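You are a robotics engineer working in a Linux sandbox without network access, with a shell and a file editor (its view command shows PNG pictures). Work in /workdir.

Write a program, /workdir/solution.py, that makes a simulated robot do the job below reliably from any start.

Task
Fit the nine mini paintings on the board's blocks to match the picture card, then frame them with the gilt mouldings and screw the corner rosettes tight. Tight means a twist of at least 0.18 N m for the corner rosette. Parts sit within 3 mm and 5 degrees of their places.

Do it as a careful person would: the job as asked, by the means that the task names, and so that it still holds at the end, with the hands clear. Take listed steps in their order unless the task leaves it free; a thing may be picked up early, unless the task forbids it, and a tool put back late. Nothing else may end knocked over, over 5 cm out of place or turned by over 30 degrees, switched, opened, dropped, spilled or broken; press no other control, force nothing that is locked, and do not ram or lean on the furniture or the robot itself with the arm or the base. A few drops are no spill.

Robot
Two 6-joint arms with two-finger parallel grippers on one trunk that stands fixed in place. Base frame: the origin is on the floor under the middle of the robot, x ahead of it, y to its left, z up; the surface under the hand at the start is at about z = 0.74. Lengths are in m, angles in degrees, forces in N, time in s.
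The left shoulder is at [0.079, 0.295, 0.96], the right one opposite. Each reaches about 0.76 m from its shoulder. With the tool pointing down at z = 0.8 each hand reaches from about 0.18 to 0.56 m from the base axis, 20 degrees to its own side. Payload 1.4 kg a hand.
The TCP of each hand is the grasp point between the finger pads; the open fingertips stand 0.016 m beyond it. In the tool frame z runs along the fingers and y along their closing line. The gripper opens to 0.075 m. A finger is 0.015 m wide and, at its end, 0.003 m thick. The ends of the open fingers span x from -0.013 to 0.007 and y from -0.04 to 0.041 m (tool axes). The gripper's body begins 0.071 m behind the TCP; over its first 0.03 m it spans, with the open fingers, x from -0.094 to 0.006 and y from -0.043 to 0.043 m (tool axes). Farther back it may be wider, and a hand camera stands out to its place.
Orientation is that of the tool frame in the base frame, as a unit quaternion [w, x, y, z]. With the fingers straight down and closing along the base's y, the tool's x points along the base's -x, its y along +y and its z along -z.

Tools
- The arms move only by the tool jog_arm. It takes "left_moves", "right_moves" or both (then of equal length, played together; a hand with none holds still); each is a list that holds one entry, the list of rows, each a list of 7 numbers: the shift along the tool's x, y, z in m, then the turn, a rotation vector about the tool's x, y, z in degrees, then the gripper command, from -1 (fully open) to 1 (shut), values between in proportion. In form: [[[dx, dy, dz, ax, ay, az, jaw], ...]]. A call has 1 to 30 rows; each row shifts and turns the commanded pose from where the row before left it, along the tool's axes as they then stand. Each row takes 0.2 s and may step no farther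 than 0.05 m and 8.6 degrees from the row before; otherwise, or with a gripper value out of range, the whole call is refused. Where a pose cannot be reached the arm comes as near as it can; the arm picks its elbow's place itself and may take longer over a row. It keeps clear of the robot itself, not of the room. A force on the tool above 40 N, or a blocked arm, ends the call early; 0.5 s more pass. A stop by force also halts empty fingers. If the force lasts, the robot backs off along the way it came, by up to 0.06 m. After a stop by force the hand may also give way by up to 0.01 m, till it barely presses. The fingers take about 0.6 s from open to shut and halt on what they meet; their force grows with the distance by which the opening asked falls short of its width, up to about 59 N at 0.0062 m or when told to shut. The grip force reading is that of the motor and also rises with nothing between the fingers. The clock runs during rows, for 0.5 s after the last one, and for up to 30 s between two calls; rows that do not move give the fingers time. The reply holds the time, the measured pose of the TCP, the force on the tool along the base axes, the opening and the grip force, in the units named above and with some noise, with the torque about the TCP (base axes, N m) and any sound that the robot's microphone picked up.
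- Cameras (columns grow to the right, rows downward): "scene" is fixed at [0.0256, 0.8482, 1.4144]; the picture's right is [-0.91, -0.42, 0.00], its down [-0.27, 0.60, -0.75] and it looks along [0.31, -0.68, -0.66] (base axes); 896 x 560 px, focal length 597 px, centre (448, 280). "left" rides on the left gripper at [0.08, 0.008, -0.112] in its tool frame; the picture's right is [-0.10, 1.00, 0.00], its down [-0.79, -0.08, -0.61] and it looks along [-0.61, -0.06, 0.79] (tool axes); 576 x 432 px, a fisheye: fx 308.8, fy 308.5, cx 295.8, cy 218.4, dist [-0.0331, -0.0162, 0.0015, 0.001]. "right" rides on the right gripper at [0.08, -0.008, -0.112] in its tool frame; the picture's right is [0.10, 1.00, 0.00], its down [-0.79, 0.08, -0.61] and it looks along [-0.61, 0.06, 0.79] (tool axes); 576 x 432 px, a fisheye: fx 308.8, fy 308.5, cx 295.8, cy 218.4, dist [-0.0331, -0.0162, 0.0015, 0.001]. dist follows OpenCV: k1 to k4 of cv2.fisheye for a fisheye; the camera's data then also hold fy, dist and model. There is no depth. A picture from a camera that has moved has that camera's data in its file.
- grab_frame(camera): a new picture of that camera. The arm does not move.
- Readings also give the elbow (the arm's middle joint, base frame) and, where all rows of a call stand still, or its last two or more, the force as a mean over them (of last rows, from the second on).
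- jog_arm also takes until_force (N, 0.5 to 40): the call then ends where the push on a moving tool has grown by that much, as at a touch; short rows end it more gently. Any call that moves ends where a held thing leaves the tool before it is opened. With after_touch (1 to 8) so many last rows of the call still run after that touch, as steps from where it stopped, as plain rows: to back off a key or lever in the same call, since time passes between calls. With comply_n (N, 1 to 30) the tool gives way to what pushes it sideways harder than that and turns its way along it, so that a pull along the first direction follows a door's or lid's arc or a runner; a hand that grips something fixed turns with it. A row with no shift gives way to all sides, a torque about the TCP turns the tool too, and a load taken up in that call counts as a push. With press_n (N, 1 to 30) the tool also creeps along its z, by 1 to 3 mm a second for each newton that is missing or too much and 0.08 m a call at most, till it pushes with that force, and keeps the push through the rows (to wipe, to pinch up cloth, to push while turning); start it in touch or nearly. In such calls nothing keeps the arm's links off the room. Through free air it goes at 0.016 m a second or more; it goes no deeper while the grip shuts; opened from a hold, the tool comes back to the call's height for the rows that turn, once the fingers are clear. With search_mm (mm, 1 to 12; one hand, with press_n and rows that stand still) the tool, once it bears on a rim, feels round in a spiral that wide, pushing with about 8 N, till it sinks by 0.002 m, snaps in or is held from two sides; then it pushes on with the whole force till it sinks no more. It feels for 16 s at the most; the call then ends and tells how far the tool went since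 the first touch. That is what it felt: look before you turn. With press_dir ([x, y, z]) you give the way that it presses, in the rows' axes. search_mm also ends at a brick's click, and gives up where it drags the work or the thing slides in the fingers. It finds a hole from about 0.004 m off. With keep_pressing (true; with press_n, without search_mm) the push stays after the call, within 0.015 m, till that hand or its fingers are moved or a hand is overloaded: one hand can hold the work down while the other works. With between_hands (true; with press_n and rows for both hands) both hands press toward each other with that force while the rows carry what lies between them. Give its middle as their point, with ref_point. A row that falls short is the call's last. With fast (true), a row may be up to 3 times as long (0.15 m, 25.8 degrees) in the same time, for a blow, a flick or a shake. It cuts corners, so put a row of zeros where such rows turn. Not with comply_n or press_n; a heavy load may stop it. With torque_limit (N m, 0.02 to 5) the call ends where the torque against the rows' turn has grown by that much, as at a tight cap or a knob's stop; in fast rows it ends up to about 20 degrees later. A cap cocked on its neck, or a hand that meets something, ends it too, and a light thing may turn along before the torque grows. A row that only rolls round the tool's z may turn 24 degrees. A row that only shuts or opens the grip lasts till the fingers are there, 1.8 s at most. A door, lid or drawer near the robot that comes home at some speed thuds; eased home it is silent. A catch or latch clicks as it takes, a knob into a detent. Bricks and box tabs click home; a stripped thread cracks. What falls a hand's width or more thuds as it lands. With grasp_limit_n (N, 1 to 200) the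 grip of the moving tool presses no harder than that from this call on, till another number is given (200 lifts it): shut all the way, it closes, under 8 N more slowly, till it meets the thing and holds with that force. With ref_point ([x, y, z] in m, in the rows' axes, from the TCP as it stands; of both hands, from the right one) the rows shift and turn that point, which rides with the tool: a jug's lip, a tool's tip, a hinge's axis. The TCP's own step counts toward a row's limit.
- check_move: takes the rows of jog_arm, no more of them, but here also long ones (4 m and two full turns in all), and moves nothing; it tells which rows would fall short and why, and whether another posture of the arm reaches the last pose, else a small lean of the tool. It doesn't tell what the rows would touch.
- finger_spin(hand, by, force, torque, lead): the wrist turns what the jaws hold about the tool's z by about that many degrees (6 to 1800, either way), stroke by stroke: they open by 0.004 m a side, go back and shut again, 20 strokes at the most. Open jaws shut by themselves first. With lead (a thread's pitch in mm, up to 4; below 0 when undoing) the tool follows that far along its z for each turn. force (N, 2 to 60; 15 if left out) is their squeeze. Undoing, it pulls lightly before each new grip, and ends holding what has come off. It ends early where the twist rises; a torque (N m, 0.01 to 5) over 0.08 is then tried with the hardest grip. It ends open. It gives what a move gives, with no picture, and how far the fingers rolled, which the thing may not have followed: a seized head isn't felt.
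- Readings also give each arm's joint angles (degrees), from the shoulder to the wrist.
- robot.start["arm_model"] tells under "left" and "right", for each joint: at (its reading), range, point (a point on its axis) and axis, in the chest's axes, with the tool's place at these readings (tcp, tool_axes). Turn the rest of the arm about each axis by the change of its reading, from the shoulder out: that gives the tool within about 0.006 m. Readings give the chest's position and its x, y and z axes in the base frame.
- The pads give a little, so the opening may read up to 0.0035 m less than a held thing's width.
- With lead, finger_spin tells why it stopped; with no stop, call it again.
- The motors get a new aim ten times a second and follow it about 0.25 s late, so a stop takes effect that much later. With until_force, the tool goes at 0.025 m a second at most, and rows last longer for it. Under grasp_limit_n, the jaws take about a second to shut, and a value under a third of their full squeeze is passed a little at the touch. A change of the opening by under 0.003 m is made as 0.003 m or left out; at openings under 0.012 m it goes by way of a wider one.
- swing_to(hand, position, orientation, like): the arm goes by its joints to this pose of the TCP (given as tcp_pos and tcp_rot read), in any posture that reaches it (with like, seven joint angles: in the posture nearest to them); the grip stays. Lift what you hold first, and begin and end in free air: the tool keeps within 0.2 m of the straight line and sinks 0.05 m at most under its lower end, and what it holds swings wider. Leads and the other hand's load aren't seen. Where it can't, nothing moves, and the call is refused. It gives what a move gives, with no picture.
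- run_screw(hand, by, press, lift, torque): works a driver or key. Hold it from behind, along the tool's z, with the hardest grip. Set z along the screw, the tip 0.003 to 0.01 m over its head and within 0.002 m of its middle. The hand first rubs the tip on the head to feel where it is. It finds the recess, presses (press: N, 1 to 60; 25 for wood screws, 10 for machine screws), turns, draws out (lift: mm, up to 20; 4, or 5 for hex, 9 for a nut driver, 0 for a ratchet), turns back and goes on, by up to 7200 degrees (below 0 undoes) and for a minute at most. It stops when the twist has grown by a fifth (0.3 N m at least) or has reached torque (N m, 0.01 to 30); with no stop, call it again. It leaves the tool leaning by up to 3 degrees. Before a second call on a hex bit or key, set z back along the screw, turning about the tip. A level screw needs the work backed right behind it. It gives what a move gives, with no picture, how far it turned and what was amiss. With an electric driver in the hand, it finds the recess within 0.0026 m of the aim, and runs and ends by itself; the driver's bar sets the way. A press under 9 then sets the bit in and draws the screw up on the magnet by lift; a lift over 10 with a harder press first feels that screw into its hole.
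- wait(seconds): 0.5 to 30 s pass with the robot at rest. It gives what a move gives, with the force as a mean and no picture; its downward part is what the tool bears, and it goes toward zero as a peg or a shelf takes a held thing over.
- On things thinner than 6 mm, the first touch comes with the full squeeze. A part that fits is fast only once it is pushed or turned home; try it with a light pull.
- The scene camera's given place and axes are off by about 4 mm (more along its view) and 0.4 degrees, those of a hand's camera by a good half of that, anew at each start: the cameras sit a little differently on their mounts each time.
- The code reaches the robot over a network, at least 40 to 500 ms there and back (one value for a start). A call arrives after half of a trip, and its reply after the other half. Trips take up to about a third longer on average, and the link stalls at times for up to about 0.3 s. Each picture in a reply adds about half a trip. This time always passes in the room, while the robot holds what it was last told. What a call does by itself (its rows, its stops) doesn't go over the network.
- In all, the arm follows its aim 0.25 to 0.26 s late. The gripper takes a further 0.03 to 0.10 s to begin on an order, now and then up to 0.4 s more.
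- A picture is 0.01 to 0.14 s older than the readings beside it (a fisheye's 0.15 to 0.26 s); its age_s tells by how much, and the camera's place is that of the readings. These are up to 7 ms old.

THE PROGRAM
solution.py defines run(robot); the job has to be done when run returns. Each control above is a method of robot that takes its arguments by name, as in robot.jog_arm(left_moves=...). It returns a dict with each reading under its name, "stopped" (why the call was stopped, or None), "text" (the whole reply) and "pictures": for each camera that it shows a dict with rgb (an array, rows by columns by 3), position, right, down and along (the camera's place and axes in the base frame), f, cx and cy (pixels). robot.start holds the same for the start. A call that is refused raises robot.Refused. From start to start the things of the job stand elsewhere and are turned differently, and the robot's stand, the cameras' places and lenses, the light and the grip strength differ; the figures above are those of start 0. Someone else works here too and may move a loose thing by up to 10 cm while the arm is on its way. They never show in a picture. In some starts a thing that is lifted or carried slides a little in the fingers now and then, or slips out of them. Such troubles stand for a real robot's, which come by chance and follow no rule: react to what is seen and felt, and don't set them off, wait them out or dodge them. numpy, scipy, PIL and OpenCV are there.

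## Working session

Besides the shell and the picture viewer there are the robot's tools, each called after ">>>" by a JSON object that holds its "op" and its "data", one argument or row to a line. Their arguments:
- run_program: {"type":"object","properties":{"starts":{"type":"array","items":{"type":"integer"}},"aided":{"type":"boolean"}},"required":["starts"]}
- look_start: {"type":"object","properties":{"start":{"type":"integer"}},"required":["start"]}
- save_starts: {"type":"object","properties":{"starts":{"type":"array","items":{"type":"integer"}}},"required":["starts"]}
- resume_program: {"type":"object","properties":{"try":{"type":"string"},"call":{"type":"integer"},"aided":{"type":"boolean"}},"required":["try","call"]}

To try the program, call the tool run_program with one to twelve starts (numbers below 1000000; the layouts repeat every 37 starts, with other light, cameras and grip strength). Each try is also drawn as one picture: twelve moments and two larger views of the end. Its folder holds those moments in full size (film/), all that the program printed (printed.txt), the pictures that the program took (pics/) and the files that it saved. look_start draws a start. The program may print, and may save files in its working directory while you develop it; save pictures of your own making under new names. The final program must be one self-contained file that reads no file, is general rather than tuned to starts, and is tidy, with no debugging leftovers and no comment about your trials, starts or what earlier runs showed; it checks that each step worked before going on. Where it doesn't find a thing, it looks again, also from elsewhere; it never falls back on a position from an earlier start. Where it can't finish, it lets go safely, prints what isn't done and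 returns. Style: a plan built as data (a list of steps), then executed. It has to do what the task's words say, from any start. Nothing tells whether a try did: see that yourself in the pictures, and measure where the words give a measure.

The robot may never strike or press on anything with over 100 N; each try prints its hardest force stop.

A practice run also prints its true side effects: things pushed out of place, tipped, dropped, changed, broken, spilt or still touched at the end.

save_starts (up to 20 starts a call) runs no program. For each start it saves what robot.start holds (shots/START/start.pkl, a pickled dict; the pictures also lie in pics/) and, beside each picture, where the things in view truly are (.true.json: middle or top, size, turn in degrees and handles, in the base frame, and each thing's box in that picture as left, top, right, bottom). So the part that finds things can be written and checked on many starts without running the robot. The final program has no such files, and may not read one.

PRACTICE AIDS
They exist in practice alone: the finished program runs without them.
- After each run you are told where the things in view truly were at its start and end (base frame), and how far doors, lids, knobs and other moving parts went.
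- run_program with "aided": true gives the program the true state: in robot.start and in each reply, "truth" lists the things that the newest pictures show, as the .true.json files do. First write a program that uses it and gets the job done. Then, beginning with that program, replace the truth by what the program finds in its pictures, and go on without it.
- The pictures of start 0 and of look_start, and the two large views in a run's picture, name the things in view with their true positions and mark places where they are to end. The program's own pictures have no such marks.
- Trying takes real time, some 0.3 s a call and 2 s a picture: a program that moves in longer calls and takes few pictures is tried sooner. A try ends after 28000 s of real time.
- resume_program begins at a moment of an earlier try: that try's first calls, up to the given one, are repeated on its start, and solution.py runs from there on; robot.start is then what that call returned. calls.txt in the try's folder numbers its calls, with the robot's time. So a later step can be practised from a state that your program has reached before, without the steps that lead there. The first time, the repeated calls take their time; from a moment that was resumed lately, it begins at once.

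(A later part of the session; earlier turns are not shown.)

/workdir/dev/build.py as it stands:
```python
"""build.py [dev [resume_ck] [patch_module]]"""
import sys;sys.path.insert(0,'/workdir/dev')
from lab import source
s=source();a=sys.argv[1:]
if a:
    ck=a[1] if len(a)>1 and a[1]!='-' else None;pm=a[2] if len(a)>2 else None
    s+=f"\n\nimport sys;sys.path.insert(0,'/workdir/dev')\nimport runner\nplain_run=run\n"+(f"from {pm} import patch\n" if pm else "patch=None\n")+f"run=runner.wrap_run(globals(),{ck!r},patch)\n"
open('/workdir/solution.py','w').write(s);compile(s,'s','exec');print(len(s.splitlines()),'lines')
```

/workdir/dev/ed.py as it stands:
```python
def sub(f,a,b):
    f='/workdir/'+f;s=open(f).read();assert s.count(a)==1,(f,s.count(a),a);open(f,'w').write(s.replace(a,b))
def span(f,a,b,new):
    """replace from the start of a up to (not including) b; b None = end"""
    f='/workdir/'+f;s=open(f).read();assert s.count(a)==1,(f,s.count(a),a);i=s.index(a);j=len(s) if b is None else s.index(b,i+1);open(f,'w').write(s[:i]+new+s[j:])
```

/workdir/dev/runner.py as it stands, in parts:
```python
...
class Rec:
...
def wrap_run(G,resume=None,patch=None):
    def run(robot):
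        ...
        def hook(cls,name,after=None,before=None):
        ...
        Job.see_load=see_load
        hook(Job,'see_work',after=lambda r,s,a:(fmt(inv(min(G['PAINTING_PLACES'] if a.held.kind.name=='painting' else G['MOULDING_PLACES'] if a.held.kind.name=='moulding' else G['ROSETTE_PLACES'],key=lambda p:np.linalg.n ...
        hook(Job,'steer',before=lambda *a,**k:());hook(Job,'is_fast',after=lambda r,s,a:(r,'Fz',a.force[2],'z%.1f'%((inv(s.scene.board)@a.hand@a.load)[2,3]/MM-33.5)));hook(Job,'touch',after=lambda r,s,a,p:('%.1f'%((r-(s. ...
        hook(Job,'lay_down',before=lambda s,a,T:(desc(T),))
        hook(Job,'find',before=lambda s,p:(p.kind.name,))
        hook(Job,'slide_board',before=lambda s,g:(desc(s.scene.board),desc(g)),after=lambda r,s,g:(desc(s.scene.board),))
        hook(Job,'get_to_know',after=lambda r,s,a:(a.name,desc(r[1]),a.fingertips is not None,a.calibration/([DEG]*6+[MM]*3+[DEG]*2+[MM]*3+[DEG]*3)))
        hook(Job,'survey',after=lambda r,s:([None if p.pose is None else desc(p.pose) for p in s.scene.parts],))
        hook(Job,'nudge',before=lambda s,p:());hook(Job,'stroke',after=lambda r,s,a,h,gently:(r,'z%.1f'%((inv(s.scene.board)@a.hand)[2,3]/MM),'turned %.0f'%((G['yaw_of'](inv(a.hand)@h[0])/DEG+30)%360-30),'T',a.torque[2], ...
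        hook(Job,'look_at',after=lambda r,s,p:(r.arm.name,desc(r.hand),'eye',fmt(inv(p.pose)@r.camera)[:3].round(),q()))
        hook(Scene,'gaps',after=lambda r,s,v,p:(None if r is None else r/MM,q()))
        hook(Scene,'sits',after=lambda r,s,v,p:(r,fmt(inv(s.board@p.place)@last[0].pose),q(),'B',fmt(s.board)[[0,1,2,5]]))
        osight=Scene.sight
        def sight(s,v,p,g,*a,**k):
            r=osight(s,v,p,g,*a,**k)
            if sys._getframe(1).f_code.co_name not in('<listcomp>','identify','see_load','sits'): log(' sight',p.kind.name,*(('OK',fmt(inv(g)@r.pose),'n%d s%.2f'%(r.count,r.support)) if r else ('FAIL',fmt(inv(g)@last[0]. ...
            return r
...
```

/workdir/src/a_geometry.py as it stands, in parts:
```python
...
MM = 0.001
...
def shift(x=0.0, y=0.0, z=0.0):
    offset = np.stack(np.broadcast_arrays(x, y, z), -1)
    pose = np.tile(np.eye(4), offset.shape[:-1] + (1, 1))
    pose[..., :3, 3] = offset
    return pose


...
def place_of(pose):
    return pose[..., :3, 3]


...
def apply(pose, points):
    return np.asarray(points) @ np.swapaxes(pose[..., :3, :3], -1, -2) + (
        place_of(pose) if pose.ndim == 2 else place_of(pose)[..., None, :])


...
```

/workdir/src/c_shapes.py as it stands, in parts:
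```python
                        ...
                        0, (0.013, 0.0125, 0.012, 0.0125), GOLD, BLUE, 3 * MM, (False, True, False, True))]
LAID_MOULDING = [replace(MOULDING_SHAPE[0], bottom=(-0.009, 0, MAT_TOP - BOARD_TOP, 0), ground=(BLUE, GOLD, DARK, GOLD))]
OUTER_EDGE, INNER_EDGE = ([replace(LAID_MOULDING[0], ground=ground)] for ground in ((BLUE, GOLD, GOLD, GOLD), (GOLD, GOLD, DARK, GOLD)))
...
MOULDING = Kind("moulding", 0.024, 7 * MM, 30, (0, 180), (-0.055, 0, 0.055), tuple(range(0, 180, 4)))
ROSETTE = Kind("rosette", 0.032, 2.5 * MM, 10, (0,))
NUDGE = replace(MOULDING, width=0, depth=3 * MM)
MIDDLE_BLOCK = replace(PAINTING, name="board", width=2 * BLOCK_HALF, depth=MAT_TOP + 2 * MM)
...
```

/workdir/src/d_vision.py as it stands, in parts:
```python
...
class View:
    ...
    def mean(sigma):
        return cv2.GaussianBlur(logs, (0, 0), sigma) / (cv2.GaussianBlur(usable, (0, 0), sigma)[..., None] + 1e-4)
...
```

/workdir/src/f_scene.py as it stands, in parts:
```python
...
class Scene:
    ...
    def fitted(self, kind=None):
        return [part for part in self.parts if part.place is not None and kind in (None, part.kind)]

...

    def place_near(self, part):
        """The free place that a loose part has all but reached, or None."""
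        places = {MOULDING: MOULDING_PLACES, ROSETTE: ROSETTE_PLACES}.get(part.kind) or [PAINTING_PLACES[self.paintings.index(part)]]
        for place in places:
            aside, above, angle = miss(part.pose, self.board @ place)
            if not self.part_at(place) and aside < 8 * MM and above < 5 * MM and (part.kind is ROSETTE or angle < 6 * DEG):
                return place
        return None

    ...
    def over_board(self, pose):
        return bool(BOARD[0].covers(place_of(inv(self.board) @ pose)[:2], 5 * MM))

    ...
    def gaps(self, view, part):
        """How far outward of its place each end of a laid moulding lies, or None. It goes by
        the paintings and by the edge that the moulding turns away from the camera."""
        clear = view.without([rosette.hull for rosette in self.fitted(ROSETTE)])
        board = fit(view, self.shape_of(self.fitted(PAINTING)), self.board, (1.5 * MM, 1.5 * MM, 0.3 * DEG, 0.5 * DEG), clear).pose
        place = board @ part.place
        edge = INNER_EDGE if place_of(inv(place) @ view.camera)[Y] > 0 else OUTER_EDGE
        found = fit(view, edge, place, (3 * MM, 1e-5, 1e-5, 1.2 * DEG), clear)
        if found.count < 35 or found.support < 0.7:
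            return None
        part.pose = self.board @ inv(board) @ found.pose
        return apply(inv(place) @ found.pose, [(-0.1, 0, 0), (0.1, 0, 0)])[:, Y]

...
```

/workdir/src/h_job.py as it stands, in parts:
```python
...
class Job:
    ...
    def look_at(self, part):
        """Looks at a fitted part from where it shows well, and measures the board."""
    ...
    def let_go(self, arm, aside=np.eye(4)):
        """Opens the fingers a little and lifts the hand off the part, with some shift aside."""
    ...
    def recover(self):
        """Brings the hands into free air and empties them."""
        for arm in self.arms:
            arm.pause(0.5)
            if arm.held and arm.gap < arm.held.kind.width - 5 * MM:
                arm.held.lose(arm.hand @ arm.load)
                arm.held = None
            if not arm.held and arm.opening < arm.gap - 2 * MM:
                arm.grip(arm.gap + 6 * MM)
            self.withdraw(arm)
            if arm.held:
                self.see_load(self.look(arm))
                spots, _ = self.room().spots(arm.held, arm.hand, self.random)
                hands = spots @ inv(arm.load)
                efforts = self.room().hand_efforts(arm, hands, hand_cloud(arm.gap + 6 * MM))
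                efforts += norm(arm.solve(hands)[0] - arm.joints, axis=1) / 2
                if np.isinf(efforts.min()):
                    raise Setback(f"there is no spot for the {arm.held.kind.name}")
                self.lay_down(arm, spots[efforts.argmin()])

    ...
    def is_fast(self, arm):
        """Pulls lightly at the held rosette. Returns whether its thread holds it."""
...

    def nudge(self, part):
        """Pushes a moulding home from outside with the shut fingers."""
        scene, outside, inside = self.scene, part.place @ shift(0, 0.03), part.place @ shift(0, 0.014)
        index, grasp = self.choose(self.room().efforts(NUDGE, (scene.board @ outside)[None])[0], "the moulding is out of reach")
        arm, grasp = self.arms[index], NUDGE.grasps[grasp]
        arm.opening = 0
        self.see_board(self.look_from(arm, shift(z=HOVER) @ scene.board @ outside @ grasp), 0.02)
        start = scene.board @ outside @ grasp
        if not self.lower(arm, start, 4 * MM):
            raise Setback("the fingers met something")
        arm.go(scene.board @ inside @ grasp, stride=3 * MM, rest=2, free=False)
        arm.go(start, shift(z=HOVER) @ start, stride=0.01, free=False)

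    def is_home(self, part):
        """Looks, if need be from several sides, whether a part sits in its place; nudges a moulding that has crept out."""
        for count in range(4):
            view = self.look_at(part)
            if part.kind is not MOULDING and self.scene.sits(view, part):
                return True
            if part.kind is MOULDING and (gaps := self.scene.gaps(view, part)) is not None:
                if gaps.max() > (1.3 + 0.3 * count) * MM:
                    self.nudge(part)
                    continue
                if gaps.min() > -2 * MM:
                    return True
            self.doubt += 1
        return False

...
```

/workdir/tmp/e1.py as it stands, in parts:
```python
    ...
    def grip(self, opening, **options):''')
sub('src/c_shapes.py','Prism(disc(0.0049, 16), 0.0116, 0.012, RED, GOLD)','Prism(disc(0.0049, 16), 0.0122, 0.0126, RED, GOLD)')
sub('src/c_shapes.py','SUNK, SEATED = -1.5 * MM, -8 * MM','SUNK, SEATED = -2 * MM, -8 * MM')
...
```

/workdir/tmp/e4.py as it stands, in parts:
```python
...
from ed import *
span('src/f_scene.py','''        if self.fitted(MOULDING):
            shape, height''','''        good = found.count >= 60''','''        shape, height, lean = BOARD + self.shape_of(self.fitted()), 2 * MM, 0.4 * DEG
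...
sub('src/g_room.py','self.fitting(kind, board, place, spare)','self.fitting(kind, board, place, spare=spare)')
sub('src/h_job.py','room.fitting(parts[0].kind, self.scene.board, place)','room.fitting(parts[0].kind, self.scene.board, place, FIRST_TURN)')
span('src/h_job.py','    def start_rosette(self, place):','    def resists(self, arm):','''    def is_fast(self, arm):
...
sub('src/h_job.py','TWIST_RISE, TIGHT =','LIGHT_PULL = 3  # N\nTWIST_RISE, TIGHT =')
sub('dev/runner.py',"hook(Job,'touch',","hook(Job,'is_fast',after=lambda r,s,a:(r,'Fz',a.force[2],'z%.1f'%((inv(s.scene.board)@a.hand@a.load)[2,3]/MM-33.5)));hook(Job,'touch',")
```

View /workdir/runs/030_start9/film.png

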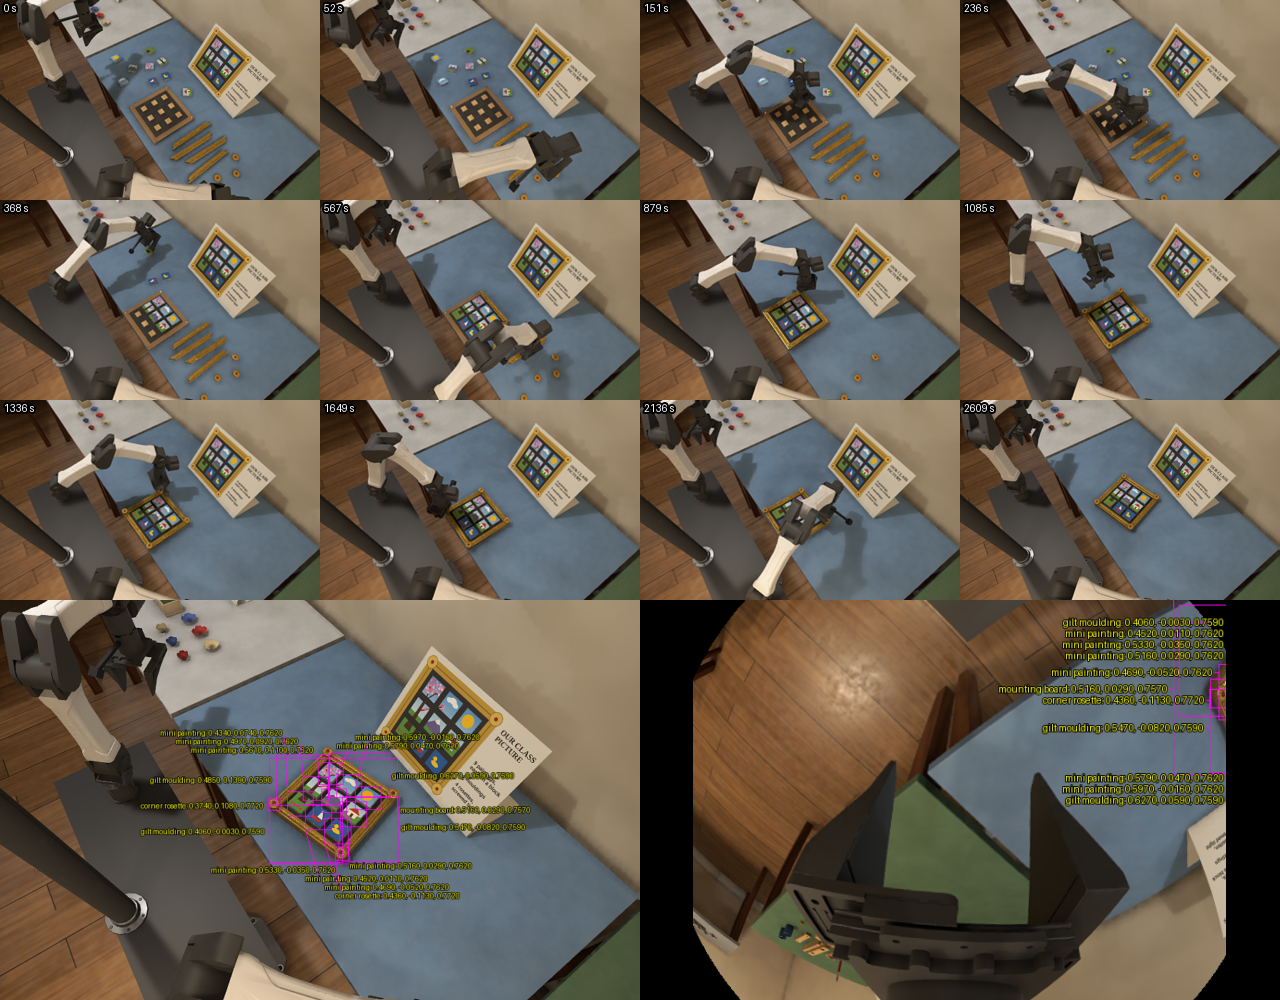

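```bash
cd /workdir; cat > tmp/e5.py <<'EOF'
import sys; sys.path.insert(0,'/workdir/dev')
from ed import *
sub('src/h_job.py','''    def nudge(self, part):
        """Pushes a moulding home from outside with the shut fingers."""
        scene, outside, inside = self.scene, part.place @ shift(0, 0.03), part.place @ shift(0, 0.014)''','''    def nudge(self, part, along):
        """Pushes a moulding home from outside with the shut fingers, so far from its middle."""
        scene, outside, inside = self.scene, part.place @ shift(along, 0.03), part.place @ shift(along, 0.012)''')
span('src/h_job.py','''            if part.kind is MOULDING and (gaps :=''','''            self.doubt += 1''','''            if part.kind is MOULDING and (gaps := self.scene.gaps(view, part)) is not None:
                out = (gaps > (1 + 0.3 * count) * MM) & ~self.scene.clamped_ends(part)
                if out.any():
                    self.nudge(part, 0.6 * MOULDING_ENDS[out, X].mean())
                    continue
                if np.hypot(gaps.mean(), np.ptp(gaps) / 2) < 2.7 * MM:
                    return True
''')
sub('src/h_job.py','for count in range(4):\n            view = self.look_at(part)','for count in range(5):\n            view = self.look_at(part)')
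sub('src/f_scene.py','[(-0.1, 0, 0), (0.1, 0, 0)])[:, Y]','MOULDING_ENDS)[:, Y]')
sub('src/f_scene.py','''    def place_near(self, part):''','''    def clamped_ends(self, moulding):
        tight = [place_of(part.place) for part in self.fitted(ROSETTE) if part.tight]
        return np.array([any(norm(end - place) < 0.05 for place in tight) for end in apply(moulding.place, MOULDING_ENDS)])

    def place_near(self, part):''')
sub('src/c_shapes.py','LAID_MOULDING = [','MOULDING_ENDS = np.array([(-0.1, 0, 0), (0.1, 0, 0)])\nLAID_MOULDING = [')
sub('src/c_shapes.py','NUDGE = replace(MOULDING, width=0, depth=3 * MM)','NUDGE = replace(MOULDING, width=0, depth=3 * MM, offsets=(0,))')
sub('src/h_job.py','''            if not arm.held and arm.opening < arm.gap - 2 * MM:''','''            if arm.held and arm.held.kind is ROSETTE and self.scene.over_board(arm.hand) and self.is_fast(arm):
                self.let_go(arm)
            if not arm.held and arm.opening < arm.gap - 2 * MM:''')
sub('dev/runner.py',"hook(Job,'nudge',before=lambda s,p:())","hook(Job,'nudge',before=lambda s,p,x:('%.2f'%x,))")
EOF
python tmp/e5.py; python dev/build.py dev; dev/tr.sh 030_start9 869 985 110 | grep stroke | tail -6; free -m
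```

```text
1883 lines
931 stroke False z30.9 turned 180 T 0.0 F [-2.4 0.7 -2.3] gap 0.0301
942 stroke False z30.7 turned 179 T 0.04 F [-0.1 1.4 -1.6] gap 0.0301
950 stroke False z31.7 turned 179 T 0.02 F [0.9 0.6 -0.6] gap 0.0301
959 stroke False z31.3 turned 179 T 0.06 F [2.6 -0.7 -0.6] gap 0.0301
971 stroke True z31.3 turned 94 T 0.39 F [-2. -0.6 -0.8] gap 0.0301
982 stroke True z31.7 turned 5 T 0.43 F [-2. 0. 2.1] gap 0.0297
               total        used        free      shared  buff/cache   available
Mem:            3984         362        3528          13         319        3622
Swap:              0           0           0
```

>>> {"op": "run_program", "data": {
  "starts": [2,6,12,20,23,27,1,32],
  "aided": true
}}

```text
start 2: the program ran to its end; ended at 869 s after 655 calls; force stops 0; side effects: none; picture: runs/031_start2/film.png
truly, at the start (base frame, m): mounting board middle [0.373, 0.0, 0.757], turned -92.0 degrees; mini painting middle [0.368, 0.487, 0.746], turned 86.0 degrees; mini painting middle [0.568, 0.012, 0.746], turned -81.0 degrees; mini painting middle [0.549, 0.354, 0.746], turned 73.0 degrees; mini painting middle [0.478, 0.434, 0.746], turned 64.0 degrees; mini painting middle [0.234, 0.267, 0.746], turned -46.0 degrees; mini painting middle [0.52, 0.213, 0.746], turned -102.0 degrees; mini painting middle [0.26, 0.448, 0.746], turned 92.0 degrees; mini painting middle [0.353, 0.207, 0.746], turned -161.0 degrees; mini painting middle [0.357, 0.359, 0.746], turned 95.0 degrees; gilt moulding middle [0.388, -0.462, 0.747], turned 160.0 degrees; gilt moulding middle [0.393, -0.194, 0.747], turned -3.0 degrees; gilt moulding middle [0.339, -0.274, 0.747], turned -168.0 degrees; gilt moulding middle [0.608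, -0.337, 0.747], turned 99.0 degrees; corner rosette middle [0.304, -0.36, 0.746], turned 53.0 degrees; corner rosette middle [0.52, -0.297, 0.746], turned -156.0 degrees
truly, at the end (base frame, m): mounting board middle [0.389, -0.011, 0.757], turned -89.0 degrees; mini painting middle [0.453, 0.056, 0.762], turned -89.0 degrees; mini painting middle [0.455, -0.01, 0.762], turned -89.0 degrees; mini painting middle [0.455, -0.077, 0.762], turned -89.0 degrees; mini painting middle [0.388, 0.055, 0.762], turned -90.0 degrees; mini painting middle [0.388, -0.011, 0.762], turned -89.0 degrees; mini painting middle [0.389, -0.077, 0.762], turned -89.0 degrees; mini painting middle [0.321, 0.054, 0.762], turned -89.0 degrees; mini painting middle [0.323, -0.013, 0.762], turned -89.0 degrees; mini painting middle [0.324, -0.078, 0.762], turned -89.0 degrees; gilt moulding middle [0.386, 0.103, 0.759], turned -179.0 degrees; gilt moulding middle [0.504, -0.01, 0.759], turned 91.0 degrees; gilt moulding middle [0.391, -0.126, 0.759], turned 1.0 degrees; gilt moulding middle [0.608, -0.337, 0.747], turned 99.0 degrees; corner rosette middle [0.304, -0.36, 0.746], turned 53.0 degrees; corner rosette middle [0.52, -0.297, 0.746], turned -156.0 degrees
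bring the board within reach: the board did not come along
bring the board within reach: the board did not come along
bring the board within reach: the board did not come along
fit painting 5: left hand out of reach, approached as far as the arm can
fit painting 8: the painting is not where it was
lay moulding 4: no grasp leads the moulding to its place
lay moulding 4: no grasp leads the moulding to its place
lay moulding 4: no grasp leads the moulding to its place
lay moulding 4: no grasp leads the moulding to its place
lay moulding 4: no grasp leads the moulding to its place
lay moulding 4: no grasp leads the moulding to its place
dev stop

start 6: the program ran to its end; ended at 3405 s after 1773 calls; force stops 0; side effects: none; picture: runs/031_start6/film.png
truly, at the start (base frame, m): mounting board middle [0.428, 0.094, 0.757], turned -17.0 degrees; mini painting middle [0.423, 0.527, 0.746], turned -89.0 degrees; mini painting middle [0.215, 0.188, 0.746], turned 92.0 degrees; mini painting middle [0.628, 0.414, 0.746], turned 73.0 degrees; mini painting middle [0.49, 0.431, 0.746], turned 122.0 degrees; mini painting middle [0.315, 0.507, 0.746], turned -173.0 degrees; mini painting middle [0.268, 0.302, 0.746], turned 151.0 degrees; mini painting middle [0.367, 0.378, 0.746], turned -3.0 degrees; mini painting middle [0.537, 0.326, 0.746], turned -141.0 degrees; mini painting middle [0.362, 0.306, 0.746], turned 5.0 degrees; gilt moulding middle [0.352, -0.1, 0.747], turned -1.0 degrees; gilt moulding middle [0.401, -0.152, 0.747], turned -178.0 degrees; gilt moulding middle [0.38, -0.202, 0.747], turned -180.0 degrees; gilt moulding middle [0.408, -0.251, 0.747], turned -4.0 degrees; corner rosette middle [0.27, -0.319, 0.746], turned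 -41.0 degrees; corner rosette middle [0.57, -0.305, 0.746], turned 79.0 degrees
truly, at the end (base frame, m): mounting board middle [0.432, 0.101, 0.757], turned -15.0 degrees; mini painting middle [0.513, 0.147, 0.762], turned -106.0 degrees; mini painting middle [0.496, 0.083, 0.762], turned -106.0 degrees; mini painting middle [0.479, 0.02, 0.762], turned -105.0 degrees; mini painting middle [0.449, 0.164, 0.762], turned -106.0 degrees; mini painting middle [0.432, 0.101, 0.762], turned -107.0 degrees; mini painting middle [0.415, 0.037, 0.762], turned -106.0 degrees; mini painting middle [0.386, 0.182, 0.762], turned -105.0 degrees; mini painting middle [0.369, 0.118, 0.762], turned -105.0 degrees; mini painting middle [0.351, 0.054, 0.762], turned -105.0 degrees; gilt moulding middle [0.403, -0.01, 0.759], turned -15.0 degrees; gilt moulding middle [0.463, 0.211, 0.759], turned 165.0 degrees; gilt moulding middle [0.322, 0.13, 0.759], turned -105.0 degrees; gilt moulding middle [0.545, 0.071, 0.759], turned 75.0 degrees; corner rosette middle [0.291, 0.02, 0.772], turned -86.0 degrees; corner rosette middle [0.513, -0.04, 0.772], turned 16.0 degrees
bring the board within reach: stopped in row 13 (left hand): the held thing left the tool; the commanded pose is now the measured one
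fit painting 1: the board has been moved
bring the board within reach: stopped in row 12 (left hand): the held thing left the tool; the commanded pose is now the measured one
fit painting 2: the board has been moved
lay moulding 2: the moulding does not go between its studs
start rosette 1: stopped in row 4 (right hand): the held thing left the tool; the commanded pose is now the measured one
tighten rosette 4: the fingers did not close on the rosette
Done.

start 12: the program ran to its end; ended at 614 s after 411 calls; force stops 0; side effects: none; picture: runs/031_start12/film.png
truly, at the start (base frame, m): mounting board middle [0.451, -0.028, 0.757], turned -92.0 degrees; mini painting middle [0.546, 0.158, 0.746], turned 93.0 degrees; mini painting middle [0.665, 0.203, 0.746], turned -158.0 degrees; mini painting middle [0.656, 0.048, 0.746], turned 124.0 degrees; mini painting middle [0.609, 0.29, 0.746], turned -121.0 degrees; mini painting middle [0.369, 0.402, 0.746], turned 50.0 degrees; mini painting middle [0.44, 0.169, 0.746], turned 1.0 degrees; mini painting middle [0.33, 0.218, 0.746], turned -43.0 degrees; mini painting middle [0.457, 0.405, 0.746], turned -89.0 degrees; mini painting middle [0.472, 0.293, 0.746], turned 12.0 degrees; gilt moulding middle [0.467, -0.264, 0.747], turned -7.0 degrees; gilt moulding middle [0.662, -0.258, 0.747], turned 90.0 degrees; gilt moulding middle [0.475, -0.35, 0.747], turned 173.0 degrees; gilt moulding middle [0.675, -0.529, 0.747], turned 86.0 degrees; corner rosette middle [0.375, -0.425, 0.746], turned -20.0 degrees; corner rosette middle [0.31, -0.342, 0.746], turned -157.0 degrees
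truly, at the end (base frame, m): mounting board middle [0.4, -0.018, 0.757], turned -91.0 degrees; mini painting middle [0.466, 0.047, 0.762], turned -91.0 degrees; mini painting middle [0.466, -0.019, 0.762], turned -91.0 degrees; mini painting middle [0.676, -0.002, 0.746], turned 121.0 degrees; mini painting middle [0.401, 0.048, 0.762], turned -91.0 degrees; mini painting middle [0.4, -0.018, 0.762], turned -91.0 degrees; mini painting middle [0.399, -0.084, 0.762], turned -90.0 degrees; mini painting middle [0.335, 0.049, 0.762], turned -91.0 degrees; mini painting middle [0.334, -0.017, 0.762], turned -91.0 degrees; mini painting middle [0.333, -0.083, 0.762], turned -91.0 degrees; gilt moulding middle [0.467, -0.264, 0.747], turned -7.0 degrees; gilt moulding middle [0.662, -0.258, 0.747], turned 90.0 degrees; gilt moulding middle [0.475, -0.35, 0.747], turned 173.0 degrees; gilt moulding middle [0.675, -0.529, 0.747], turned 86.0 degrees; corner rosette middle [0.375, -0.425, 0.746], turned -20.0 degrees; corner rosette middle [0.31, -0.342, 0.746], turned -157.0 degrees
fit painting 3: the painting is not where it was
fit painting 3: no grasp leads the painting to its place
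fit painting 3: no grasp leads the painting to its place
fit painting 3: no grasp leads the painting to its place
fit painting 3: no grasp leads the painting to its place
fit painting 3: no grasp leads the painting to its place
fit painting 3: no grasp leads the painting to its place
fit painting 3: no grasp leads the painting to its place
Not done: fit painting 3; lay moulding 1; lay moulding 2; lay moulding 3; lay moulding 4; start rosette 1; start rosette 2; start rosette 3; start rosette 4; check moulding 1; check moulding 2; check moulding 3; check moulding 4; tighten rosette 1; tighten rosette 2; tighten rosette 3; tighten rosette 4; slide the board back; check painting 1; check painting 2; check painting 3; check painting 4; check painting 5; check painting 6; check painting 7; check painting 8; check painting 9; check rosette 1; check rosette 2; check rosette 3; check rosette 4

start 20: the program ran to its end; ended at 3154 s after 1777 calls; force stops 0; side effects: none; picture: runs/031_start20/film.png
truly, at the start (base frame, m): mounting board middle [0.295, 0.096, 0.757], turned 82.0 degrees; mini painting middle [0.288, 0.306, 0.746], turned -116.0 degrees; mini painting middle [0.593, 0.401, 0.746], turned 19.0 degrees; mini painting middle [0.494, 0.25, 0.746], turned -57.0 degrees; mini painting middle [0.225, 0.589, 0.746], turned -123.0 degrees; mini painting middle [0.401, 0.592, 0.746], turned 46.0 degrees; mini painting middle [0.371, 0.331, 0.746], turned 30.0 degrees; mini painting middle [0.497, 0.355, 0.746], turned 57.0 degrees; mini painting middle [0.487, 0.01, 0.746], turned 6.0 degrees; mini painting middle [0.307, 0.51, 0.746], turned 1.0 degrees; gilt moulding middle [0.376, -0.099, 0.747], turned 0.0 degrees; gilt moulding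 middle [0.319, -0.15, 0.747], turned 179.0 degrees; gilt moulding middle [0.354, -0.218, 0.747], turned 180.0 degrees; gilt moulding middle [0.313, -0.269, 0.747], turned -3.0 degrees; corner rosette middle [0.609, -0.191, 0.746], turned 109.0 degrees; corner rosette middle [0.326, -0.348, 0.746], turned 67.0 degrees
truly, at the end (base frame, m): mounting board middle [0.34, 0.048, 0.757], turned 86.0 degrees; mini painting middle [0.411, 0.109, 0.762], turned -94.0 degrees; mini painting middle [0.406, 0.043, 0.762], turned -95.0 degrees; mini painting middle [0.401, -0.023, 0.762], turned -94.0 degrees; mini painting middle [0.345, 0.114, 0.762], turned -95.0 degrees; mini painting middle [0.323, 0.064, 0.772], turned -99.0 degrees; mini painting middle [0.335, -0.018, 0.762], turned -94.0 degrees; mini painting middle [0.278, 0.119, 0.762], turned -96.0 degrees; mini painting middle [0.274, 0.053, 0.762], turned -93.0 degrees; mini painting middle [0.269, -0.013, 0.762], turned -94.0 degrees; gilt moulding middle [0.454, 0.041, 0.759], turned 86.0 degrees; gilt moulding middle [0.225, 0.057, 0.759], turned -94.0 degrees; gilt moulding middle [0.348, 0.163, 0.759], turned 176.0 degrees; gilt moulding middle [0.332, -0.066, 0.759], turned -4.0 degrees; corner rosette middle [0.446, -0.075, 0.772], turned 153.0 degrees; corner rosette middle [0.463, 0.155, 0.772], turned 19.0 degrees
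bring the board within reach: stopped in row 13 (left hand): the held thing left the tool; the commanded pose is now the measured one
bring the board within reach: the board has been moved
bring the board within reach: stopped in row 13 (left hand): the held thing left the tool; the commanded pose is now the measured one
bring the board within reach: the board has been moved
lay moulding 3: stopped in row 4 (right hand): the held thing left the tool; the commanded pose is now the measured one
check moulding 1: the moulding is out of reach
tighten rosette 2: the rosette does not get tight
slide the board back: the board did not come along
slide the board back: the fingers met something
slide the board back: the fingers met something
slide the board back: the fingers met something
dev stop

start 23: the program ran to its end; ended at 816 s after 640 calls; force stops 0; side effects: none; picture: runs/031_start23/film.png
truly, at the start (base frame, m): mounting board middle [0.478, -0.021, 0.757], turned -23.0 degrees; mini painting middle [0.44, 0.212, 0.746], turned 128.0 degrees; mini painting middle [0.291, 0.275, 0.746], turned 25.0 degrees; mini painting middle [0.531, 0.462, 0.746], turned 110.0 degrees; mini painting middle [0.301, 0.353, 0.746], turned 80.0 degrees; mini painting middle [0.272, 0.437, 0.746], turned 133.0 degrees; mini painting middle [0.372, 0.339, 0.746], turned 90.0 degrees; mini painting middle [0.469, 0.324, 0.746], turned -57.0 degrees; mini painting middle [0.604, 0.275, 0.746], turned 28.0 degrees; mini painting middle [0.444, 0.501, 0.746], turned 5.0 degrees; gilt moulding middle [0.66, -0.373, 0.747], turned 106.0 degrees; gilt moulding middle [0.45, -0.234, 0.747], turned 172.0 degrees; gilt moulding middle [0.404, -0.31, 0.747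], turned -177.0 degrees; gilt moulding middle [0.456, -0.369, 0.747], turned 0.0 degrees; corner rosette middle [0.417, -0.524, 0.746], turned -12.0 degrees; corner rosette middle [0.357, -0.554, 0.746], turned -91.0 degrees
truly, at the end (base frame, m): mounting board middle [0.41, 0.019, 0.757], turned 0.0 degrees; mini painting middle [0.476, 0.084, 0.762], turned -90.0 degrees; mini painting middle [0.476, 0.018, 0.762], turned -90.0 degrees; mini painting middle [0.475, -0.047, 0.762], turned -90.0 degrees; mini painting middle [0.409, 0.086, 0.762], turned -90.0 degrees; mini painting middle [0.41, 0.019, 0.762], turned -90.0 degrees; mini painting middle [0.409, -0.047, 0.762], turned -90.0 degrees; mini painting middle [0.344, 0.086, 0.762], turned -90.0 degrees; mini painting middle [0.344, 0.019, 0.762], turned -90.0 degrees; mini painting middle [0.343, -0.046, 0.762], turned -90.0 degrees; gilt moulding middle [0.66, -0.373, 0.747], turned 106.0 degrees; gilt moulding middle [0.408, -0.095, 0.759], turned 0.0 degrees; gilt moulding middle [0.41, 0.133, 0.759], turned 180.0 degrees; gilt moulding middle [0.525, 0.019, 0.759], turned 90.0 degrees; corner rosette middle [0.417, -0.524, 0.746], turned -12.0 degrees; corner rosette middle [0.357, -0.554, 0.746], turned -91.0 degrees
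bring the board within reach: stopped in row 14 (right hand): the held thing left the tool; the commanded pose is now the measured one
fit painting 1: the board has been moved
lay moulding 4: no grasp leads the moulding to its place
lay moulding 4: no grasp leads the moulding to its place
lay moulding 4: no grasp leads the moulding to its place
lay moulding 4: no grasp leads the moulding to its place
lay moulding 4: no grasp leads the moulding to its place
lay moulding 4: no grasp leads the moulding to its place
lay moulding 4: no grasp leads the moulding to its place
lay moulding 4: no grasp leads the moulding to its place
Not done: lay moulding 4; start rosette 1; start rosette 2; start rosette 3; start rosette 4; check moulding 4; tighten rosette 1; tighten rosette 2; tighten rosette 3; tighten rosette 4; slide the board back; check painting 1; check painting 2; check painting 3; check painting 4; check painting 5; check painting 6; check painting 7; check painting 8; check painting 9; check rosette 1; check rosette 2; check rosette 3; check rosette 4

start 27: the program ran to its end; ended at 2629 s after 1529 calls; force stops 0; side effects: none; picture: runs/031_start27/film.png
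truly, at the start (base frame, m): mounting board middle [0.563, 0.078, 0.757], turned -96.0 degrees; mini painting middle [0.652, 0.366, 0.746], turned -34.0 degrees; mini painting middle [0.338, 0.08, 0.746], turned 155.0 degrees; mini painting middle [0.441, 0.479, 0.746], turned -124.0 degrees; mini painting middle [0.539, 0.546, 0.746], turned -84.0 degrees; mini painting middle [0.345, 0.47, 0.746], turned 33.0 degrees; mini painting middle [0.557, 0.456, 0.746], turned -113.0 degrees; mini painting middle [0.621, 0.264, 0.746], turned 99.0 degrees; mini painting middle [0.408, 0.27, 0.746], turned -118.0 degrees; mini painting middle [0.502, 0.323, 0.746], turned -16.0 degrees; gilt moulding middle [0.493, -0.119, 0.747], turned 6.0 degrees; gilt moulding middle [0.487, -0.2, 0.747], turned -174.0 degrees; gilt moulding middle [0.447, -0.258, 0.747], turned 179.0 degrees; gilt moulding middle [0.49, -0.335, 0.747], turned -3.0 degrees; corner rosette middle [0.362, -0.415, 0.746], turned 169.0 degrees; corner rosette middle [0.519, -0.416, 0.746], turned 79.0 degrees
truly, at the end (base frame, m): mounting board middle [0.572, 0.081, 0.757], turned -98.0 degrees; mini painting middle [0.646, 0.136, 0.762], turned -98.0 degrees; mini painting middle [0.637, 0.071, 0.762], turned -98.0 degrees; mini painting middle [0.627, 0.006, 0.762], turned -98.0 degrees; mini painting middle [0.581, 0.146, 0.762], turned -97.0 degrees; mini painting middle [0.571, 0.082, 0.762], turned -98.0 degrees; mini painting middle [0.562, 0.016, 0.762], turned -99.0 degrees; mini painting middle [0.516, 0.156, 0.762], turned -98.0 degrees; mini painting middle [0.506, 0.091, 0.762], turned -99.0 degrees; mini painting middle [0.496, 0.025, 0.762], turned -98.0 degrees; gilt moulding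 middle [0.555, -0.033, 0.759], turned -9.0 degrees; gilt moulding middle [0.458, 0.097, 0.759], turned -98.0 degrees; gilt moulding middle [0.587, 0.195, 0.759], turned 171.0 degrees; gilt moulding middle [0.685, 0.064, 0.759], turned 81.0 degrees; corner rosette middle [0.441, -0.016, 0.772], turned 166.0 degrees; corner rosette middle [0.475, 0.212, 0.772], turned 106.0 degrees
start rosette 4: the rosette is not where it was
start rosette 4: the rosette is not where it was
Done.

start 1: the program ran to its end; ended at 649 s after 390 calls; force stops 0; side effects: none; picture: runs/031_start1/film.png
truly, at the start (base frame, m): mounting board middle [0.345, 0.066, 0.757], turned -89.0 degrees; mini painting middle [0.526, 0.31, 0.746], turned -119.0 degrees; mini painting middle [0.25, 0.308, 0.746], turned 29.0 degrees; mini painting middle [0.553, 0.169, 0.746], turned -113.0 degrees; mini painting middle [0.604, 0.531, 0.746], turned -139.0 degrees; mini painting middle [0.25, 0.518, 0.746], turned -93.0 degrees; mini painting middle [0.568, 0.419, 0.746], turned -44.0 degrees; mini painting middle [0.372, 0.267, 0.746], turned 171.0 degrees; mini painting middle [0.541, 0.067, 0.746], turned -176.0 degrees; mini painting middle [0.339, 0.363, 0.746], turned 34.0 degrees; gilt moulding middle [0.38, -0.09, 0.747], turned 0.0 degrees; gilt moulding middle [0.42, -0.146, 0.747], turned 176.0 degrees; gilt moulding middle [0.331, -0.231, 0.747], turned -14.0 degrees; gilt moulding middle [0.361, -0.444, 0.747], turned 169.0 degrees; corner rosette middle [0.244, -0.364, 0.746], turned 175.0 degrees; corner rosette middle [0.216, -0.134, 0.746], turned -70.0 degrees
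truly, at the end (base frame, m): mounting board middle [0.387, 0.015, 0.757], turned -89.0 degrees; mini painting middle [0.542, 0.345, 0.746], turned -60.0 degrees; mini painting middle [0.449, 0.291, 0.746], turned -83.0 degrees; mini painting middle [0.58, 0.156, 0.746], turned -87.0 degrees; mini painting middle [0.604, 0.531, 0.746], turned -139.0 degrees; mini painting middle [0.25, 0.518, 0.746], turned -93.0 degrees; mini painting middle [0.568, 0.419, 0.746], turned -44.0 degrees; mini painting middle [0.372, 0.267, 0.746], turned 171.0 degrees; mini painting middle [0.52, 0.234, 0.746], turned -125.0 degrees; mini painting middle [0.339, 0.363, 0.746], turned 34.0 degrees; gilt moulding middle [0.448, -0.181, 0.747], turned 3.0 degrees; gilt moulding middle [0.493, -0.283, 0.747], turned -158.0 degrees; gilt moulding middle [0.331, -0.231, 0.747], turned -14.0 degrees; gilt moulding middle [0.361, -0.444, 0.747], turned 169.0 degrees; corner rosette middle [0.244, -0.364, 0.746], turned 175.0 degrees; corner rosette middle [0.216, -0.134, 0.746], turned -70.0 degrees
bring the board within reach: stopped in row 13 (left hand): the held thing left the tool; the commanded pose is now the measured one
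fit painting 1: the board has been moved
bring the board within reach: stopped in row 8 (left hand): the held thing left the tool; the commanded pose is now the measured one
fit painting 2: the board is not where it was
recover: the spot on the table is not free
fit painting 3: the board has been moved
bring the board within reach: the board did not come along
bring the board within reach: the board did not come along
bring the board within reach: the board did not come along
bring the board within reach: the board did not come along
bring the board within reach: the board did not come along
dev stop

start 32: the program ran to its end; ended at 1359 s after 926 calls; force stops 0; side effects: none; picture: runs/031_start32/film.png
truly, at the start (base frame, m): mounting board middle [0.549, -0.022, 0.757], turned -92.0 degrees; mini painting middle [0.577, 0.174, 0.746], turned 24.0 degrees; mini painting middle [0.341, 0.223, 0.746], turned -145.0 degrees; mini painting middle [0.434, 0.172, 0.746], turned 178.0 degrees; mini painting middle [0.555, 0.269, 0.746], turned -84.0 degrees; mini painting middle [0.388, 0.395, 0.746], turned -122.0 degrees; mini painting middle [0.66, 0.153, 0.746], turned 86.0 degrees; mini painting middle [0.595, 0.482, 0.746], turned 3.0 degrees; mini painting middle [0.495, 0.37, 0.746], turned 146.0 degrees; mini painting middle [0.728, 0.287, 0.746], turned -81.0 degrees; gilt moulding middle [0.476, -0.196, 0.747], turned -1.0 degrees; gilt moulding middle [0.426, -0.255, 0.747], turned 177.0 degrees; gilt moulding middle [0.478, -0.308, 0.747], turned -180.0 degrees; gilt moulding middle [0.46, -0.384, 0.747], turned -1.0 degrees; corner rosette middle [0.439, -0.508, 0.746], turned -69.0 degrees; corner rosette middle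 [0.339, -0.464, 0.746], turned 161.0 degrees
truly, at the end (base frame, m): mounting board middle [0.382, 0.006, 0.756], turned -90.0 degrees; mini painting middle [0.447, 0.073, 0.762], turned -90.0 degrees; mini painting middle [0.448, 0.006, 0.762], turned -89.0 degrees; mini painting middle [0.448, -0.06, 0.762], turned -90.0 degrees; mini painting middle [0.382, 0.071, 0.761], turned -89.0 degrees; mini painting middle [0.382, 0.006, 0.761], turned -89.0 degrees; mini painting middle [0.383, -0.061, 0.761], turned -90.0 degrees; mini painting middle [0.315, 0.071, 0.76], turned -89.0 degrees; mini painting middle [0.316, 0.005, 0.76], turned -90.0 degrees; mini painting middle [0.316, -0.061, 0.76], turned -90.0 degrees; gilt moulding middle [0.497, 0.007, 0.759], turned 91.0 degrees; gilt moulding middle [0.268, 0.006, 0.757], turned -90.0 degrees; gilt moulding middle [0.382, 0.121, 0.758], turned -180.0 degrees; gilt moulding middle [0.383, -0.109, 0.758], turned 0.0 degrees; corner rosette middle [0.439, -0.508, 0.746], turned -69.0 degrees; corner rosette middle [0.475, 0.18, 0.746], turned 126.0 degrees
bring the board within reach: stopped in row 13 (right hand): the held thing left the tool; the commanded pose is now the measured one
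bring the board within reach: the board has been moved
bring the board within reach: stopped in row 18 (left hand): the held thing left the tool; the commanded pose is now the measured one
bring the board within reach: the board has been moved
bring the board within reach: stopped in row 12 (right hand): the held thing left the tool; the commanded pose is now the measured one
bring the board within reach: the board has been moved
bring the board within reach: the board did not come along
lay moulding 1: stopped in row 5 (right hand): the held thing left the tool; the commanded pose is now the measured one
start rosette 1: stopped in row 6 (left hand): the held thing left the tool; the commanded pose is now the measured one
find lost parts: a rosette is not to be found
find lost parts: a rosette is not to be found
dev stop
```

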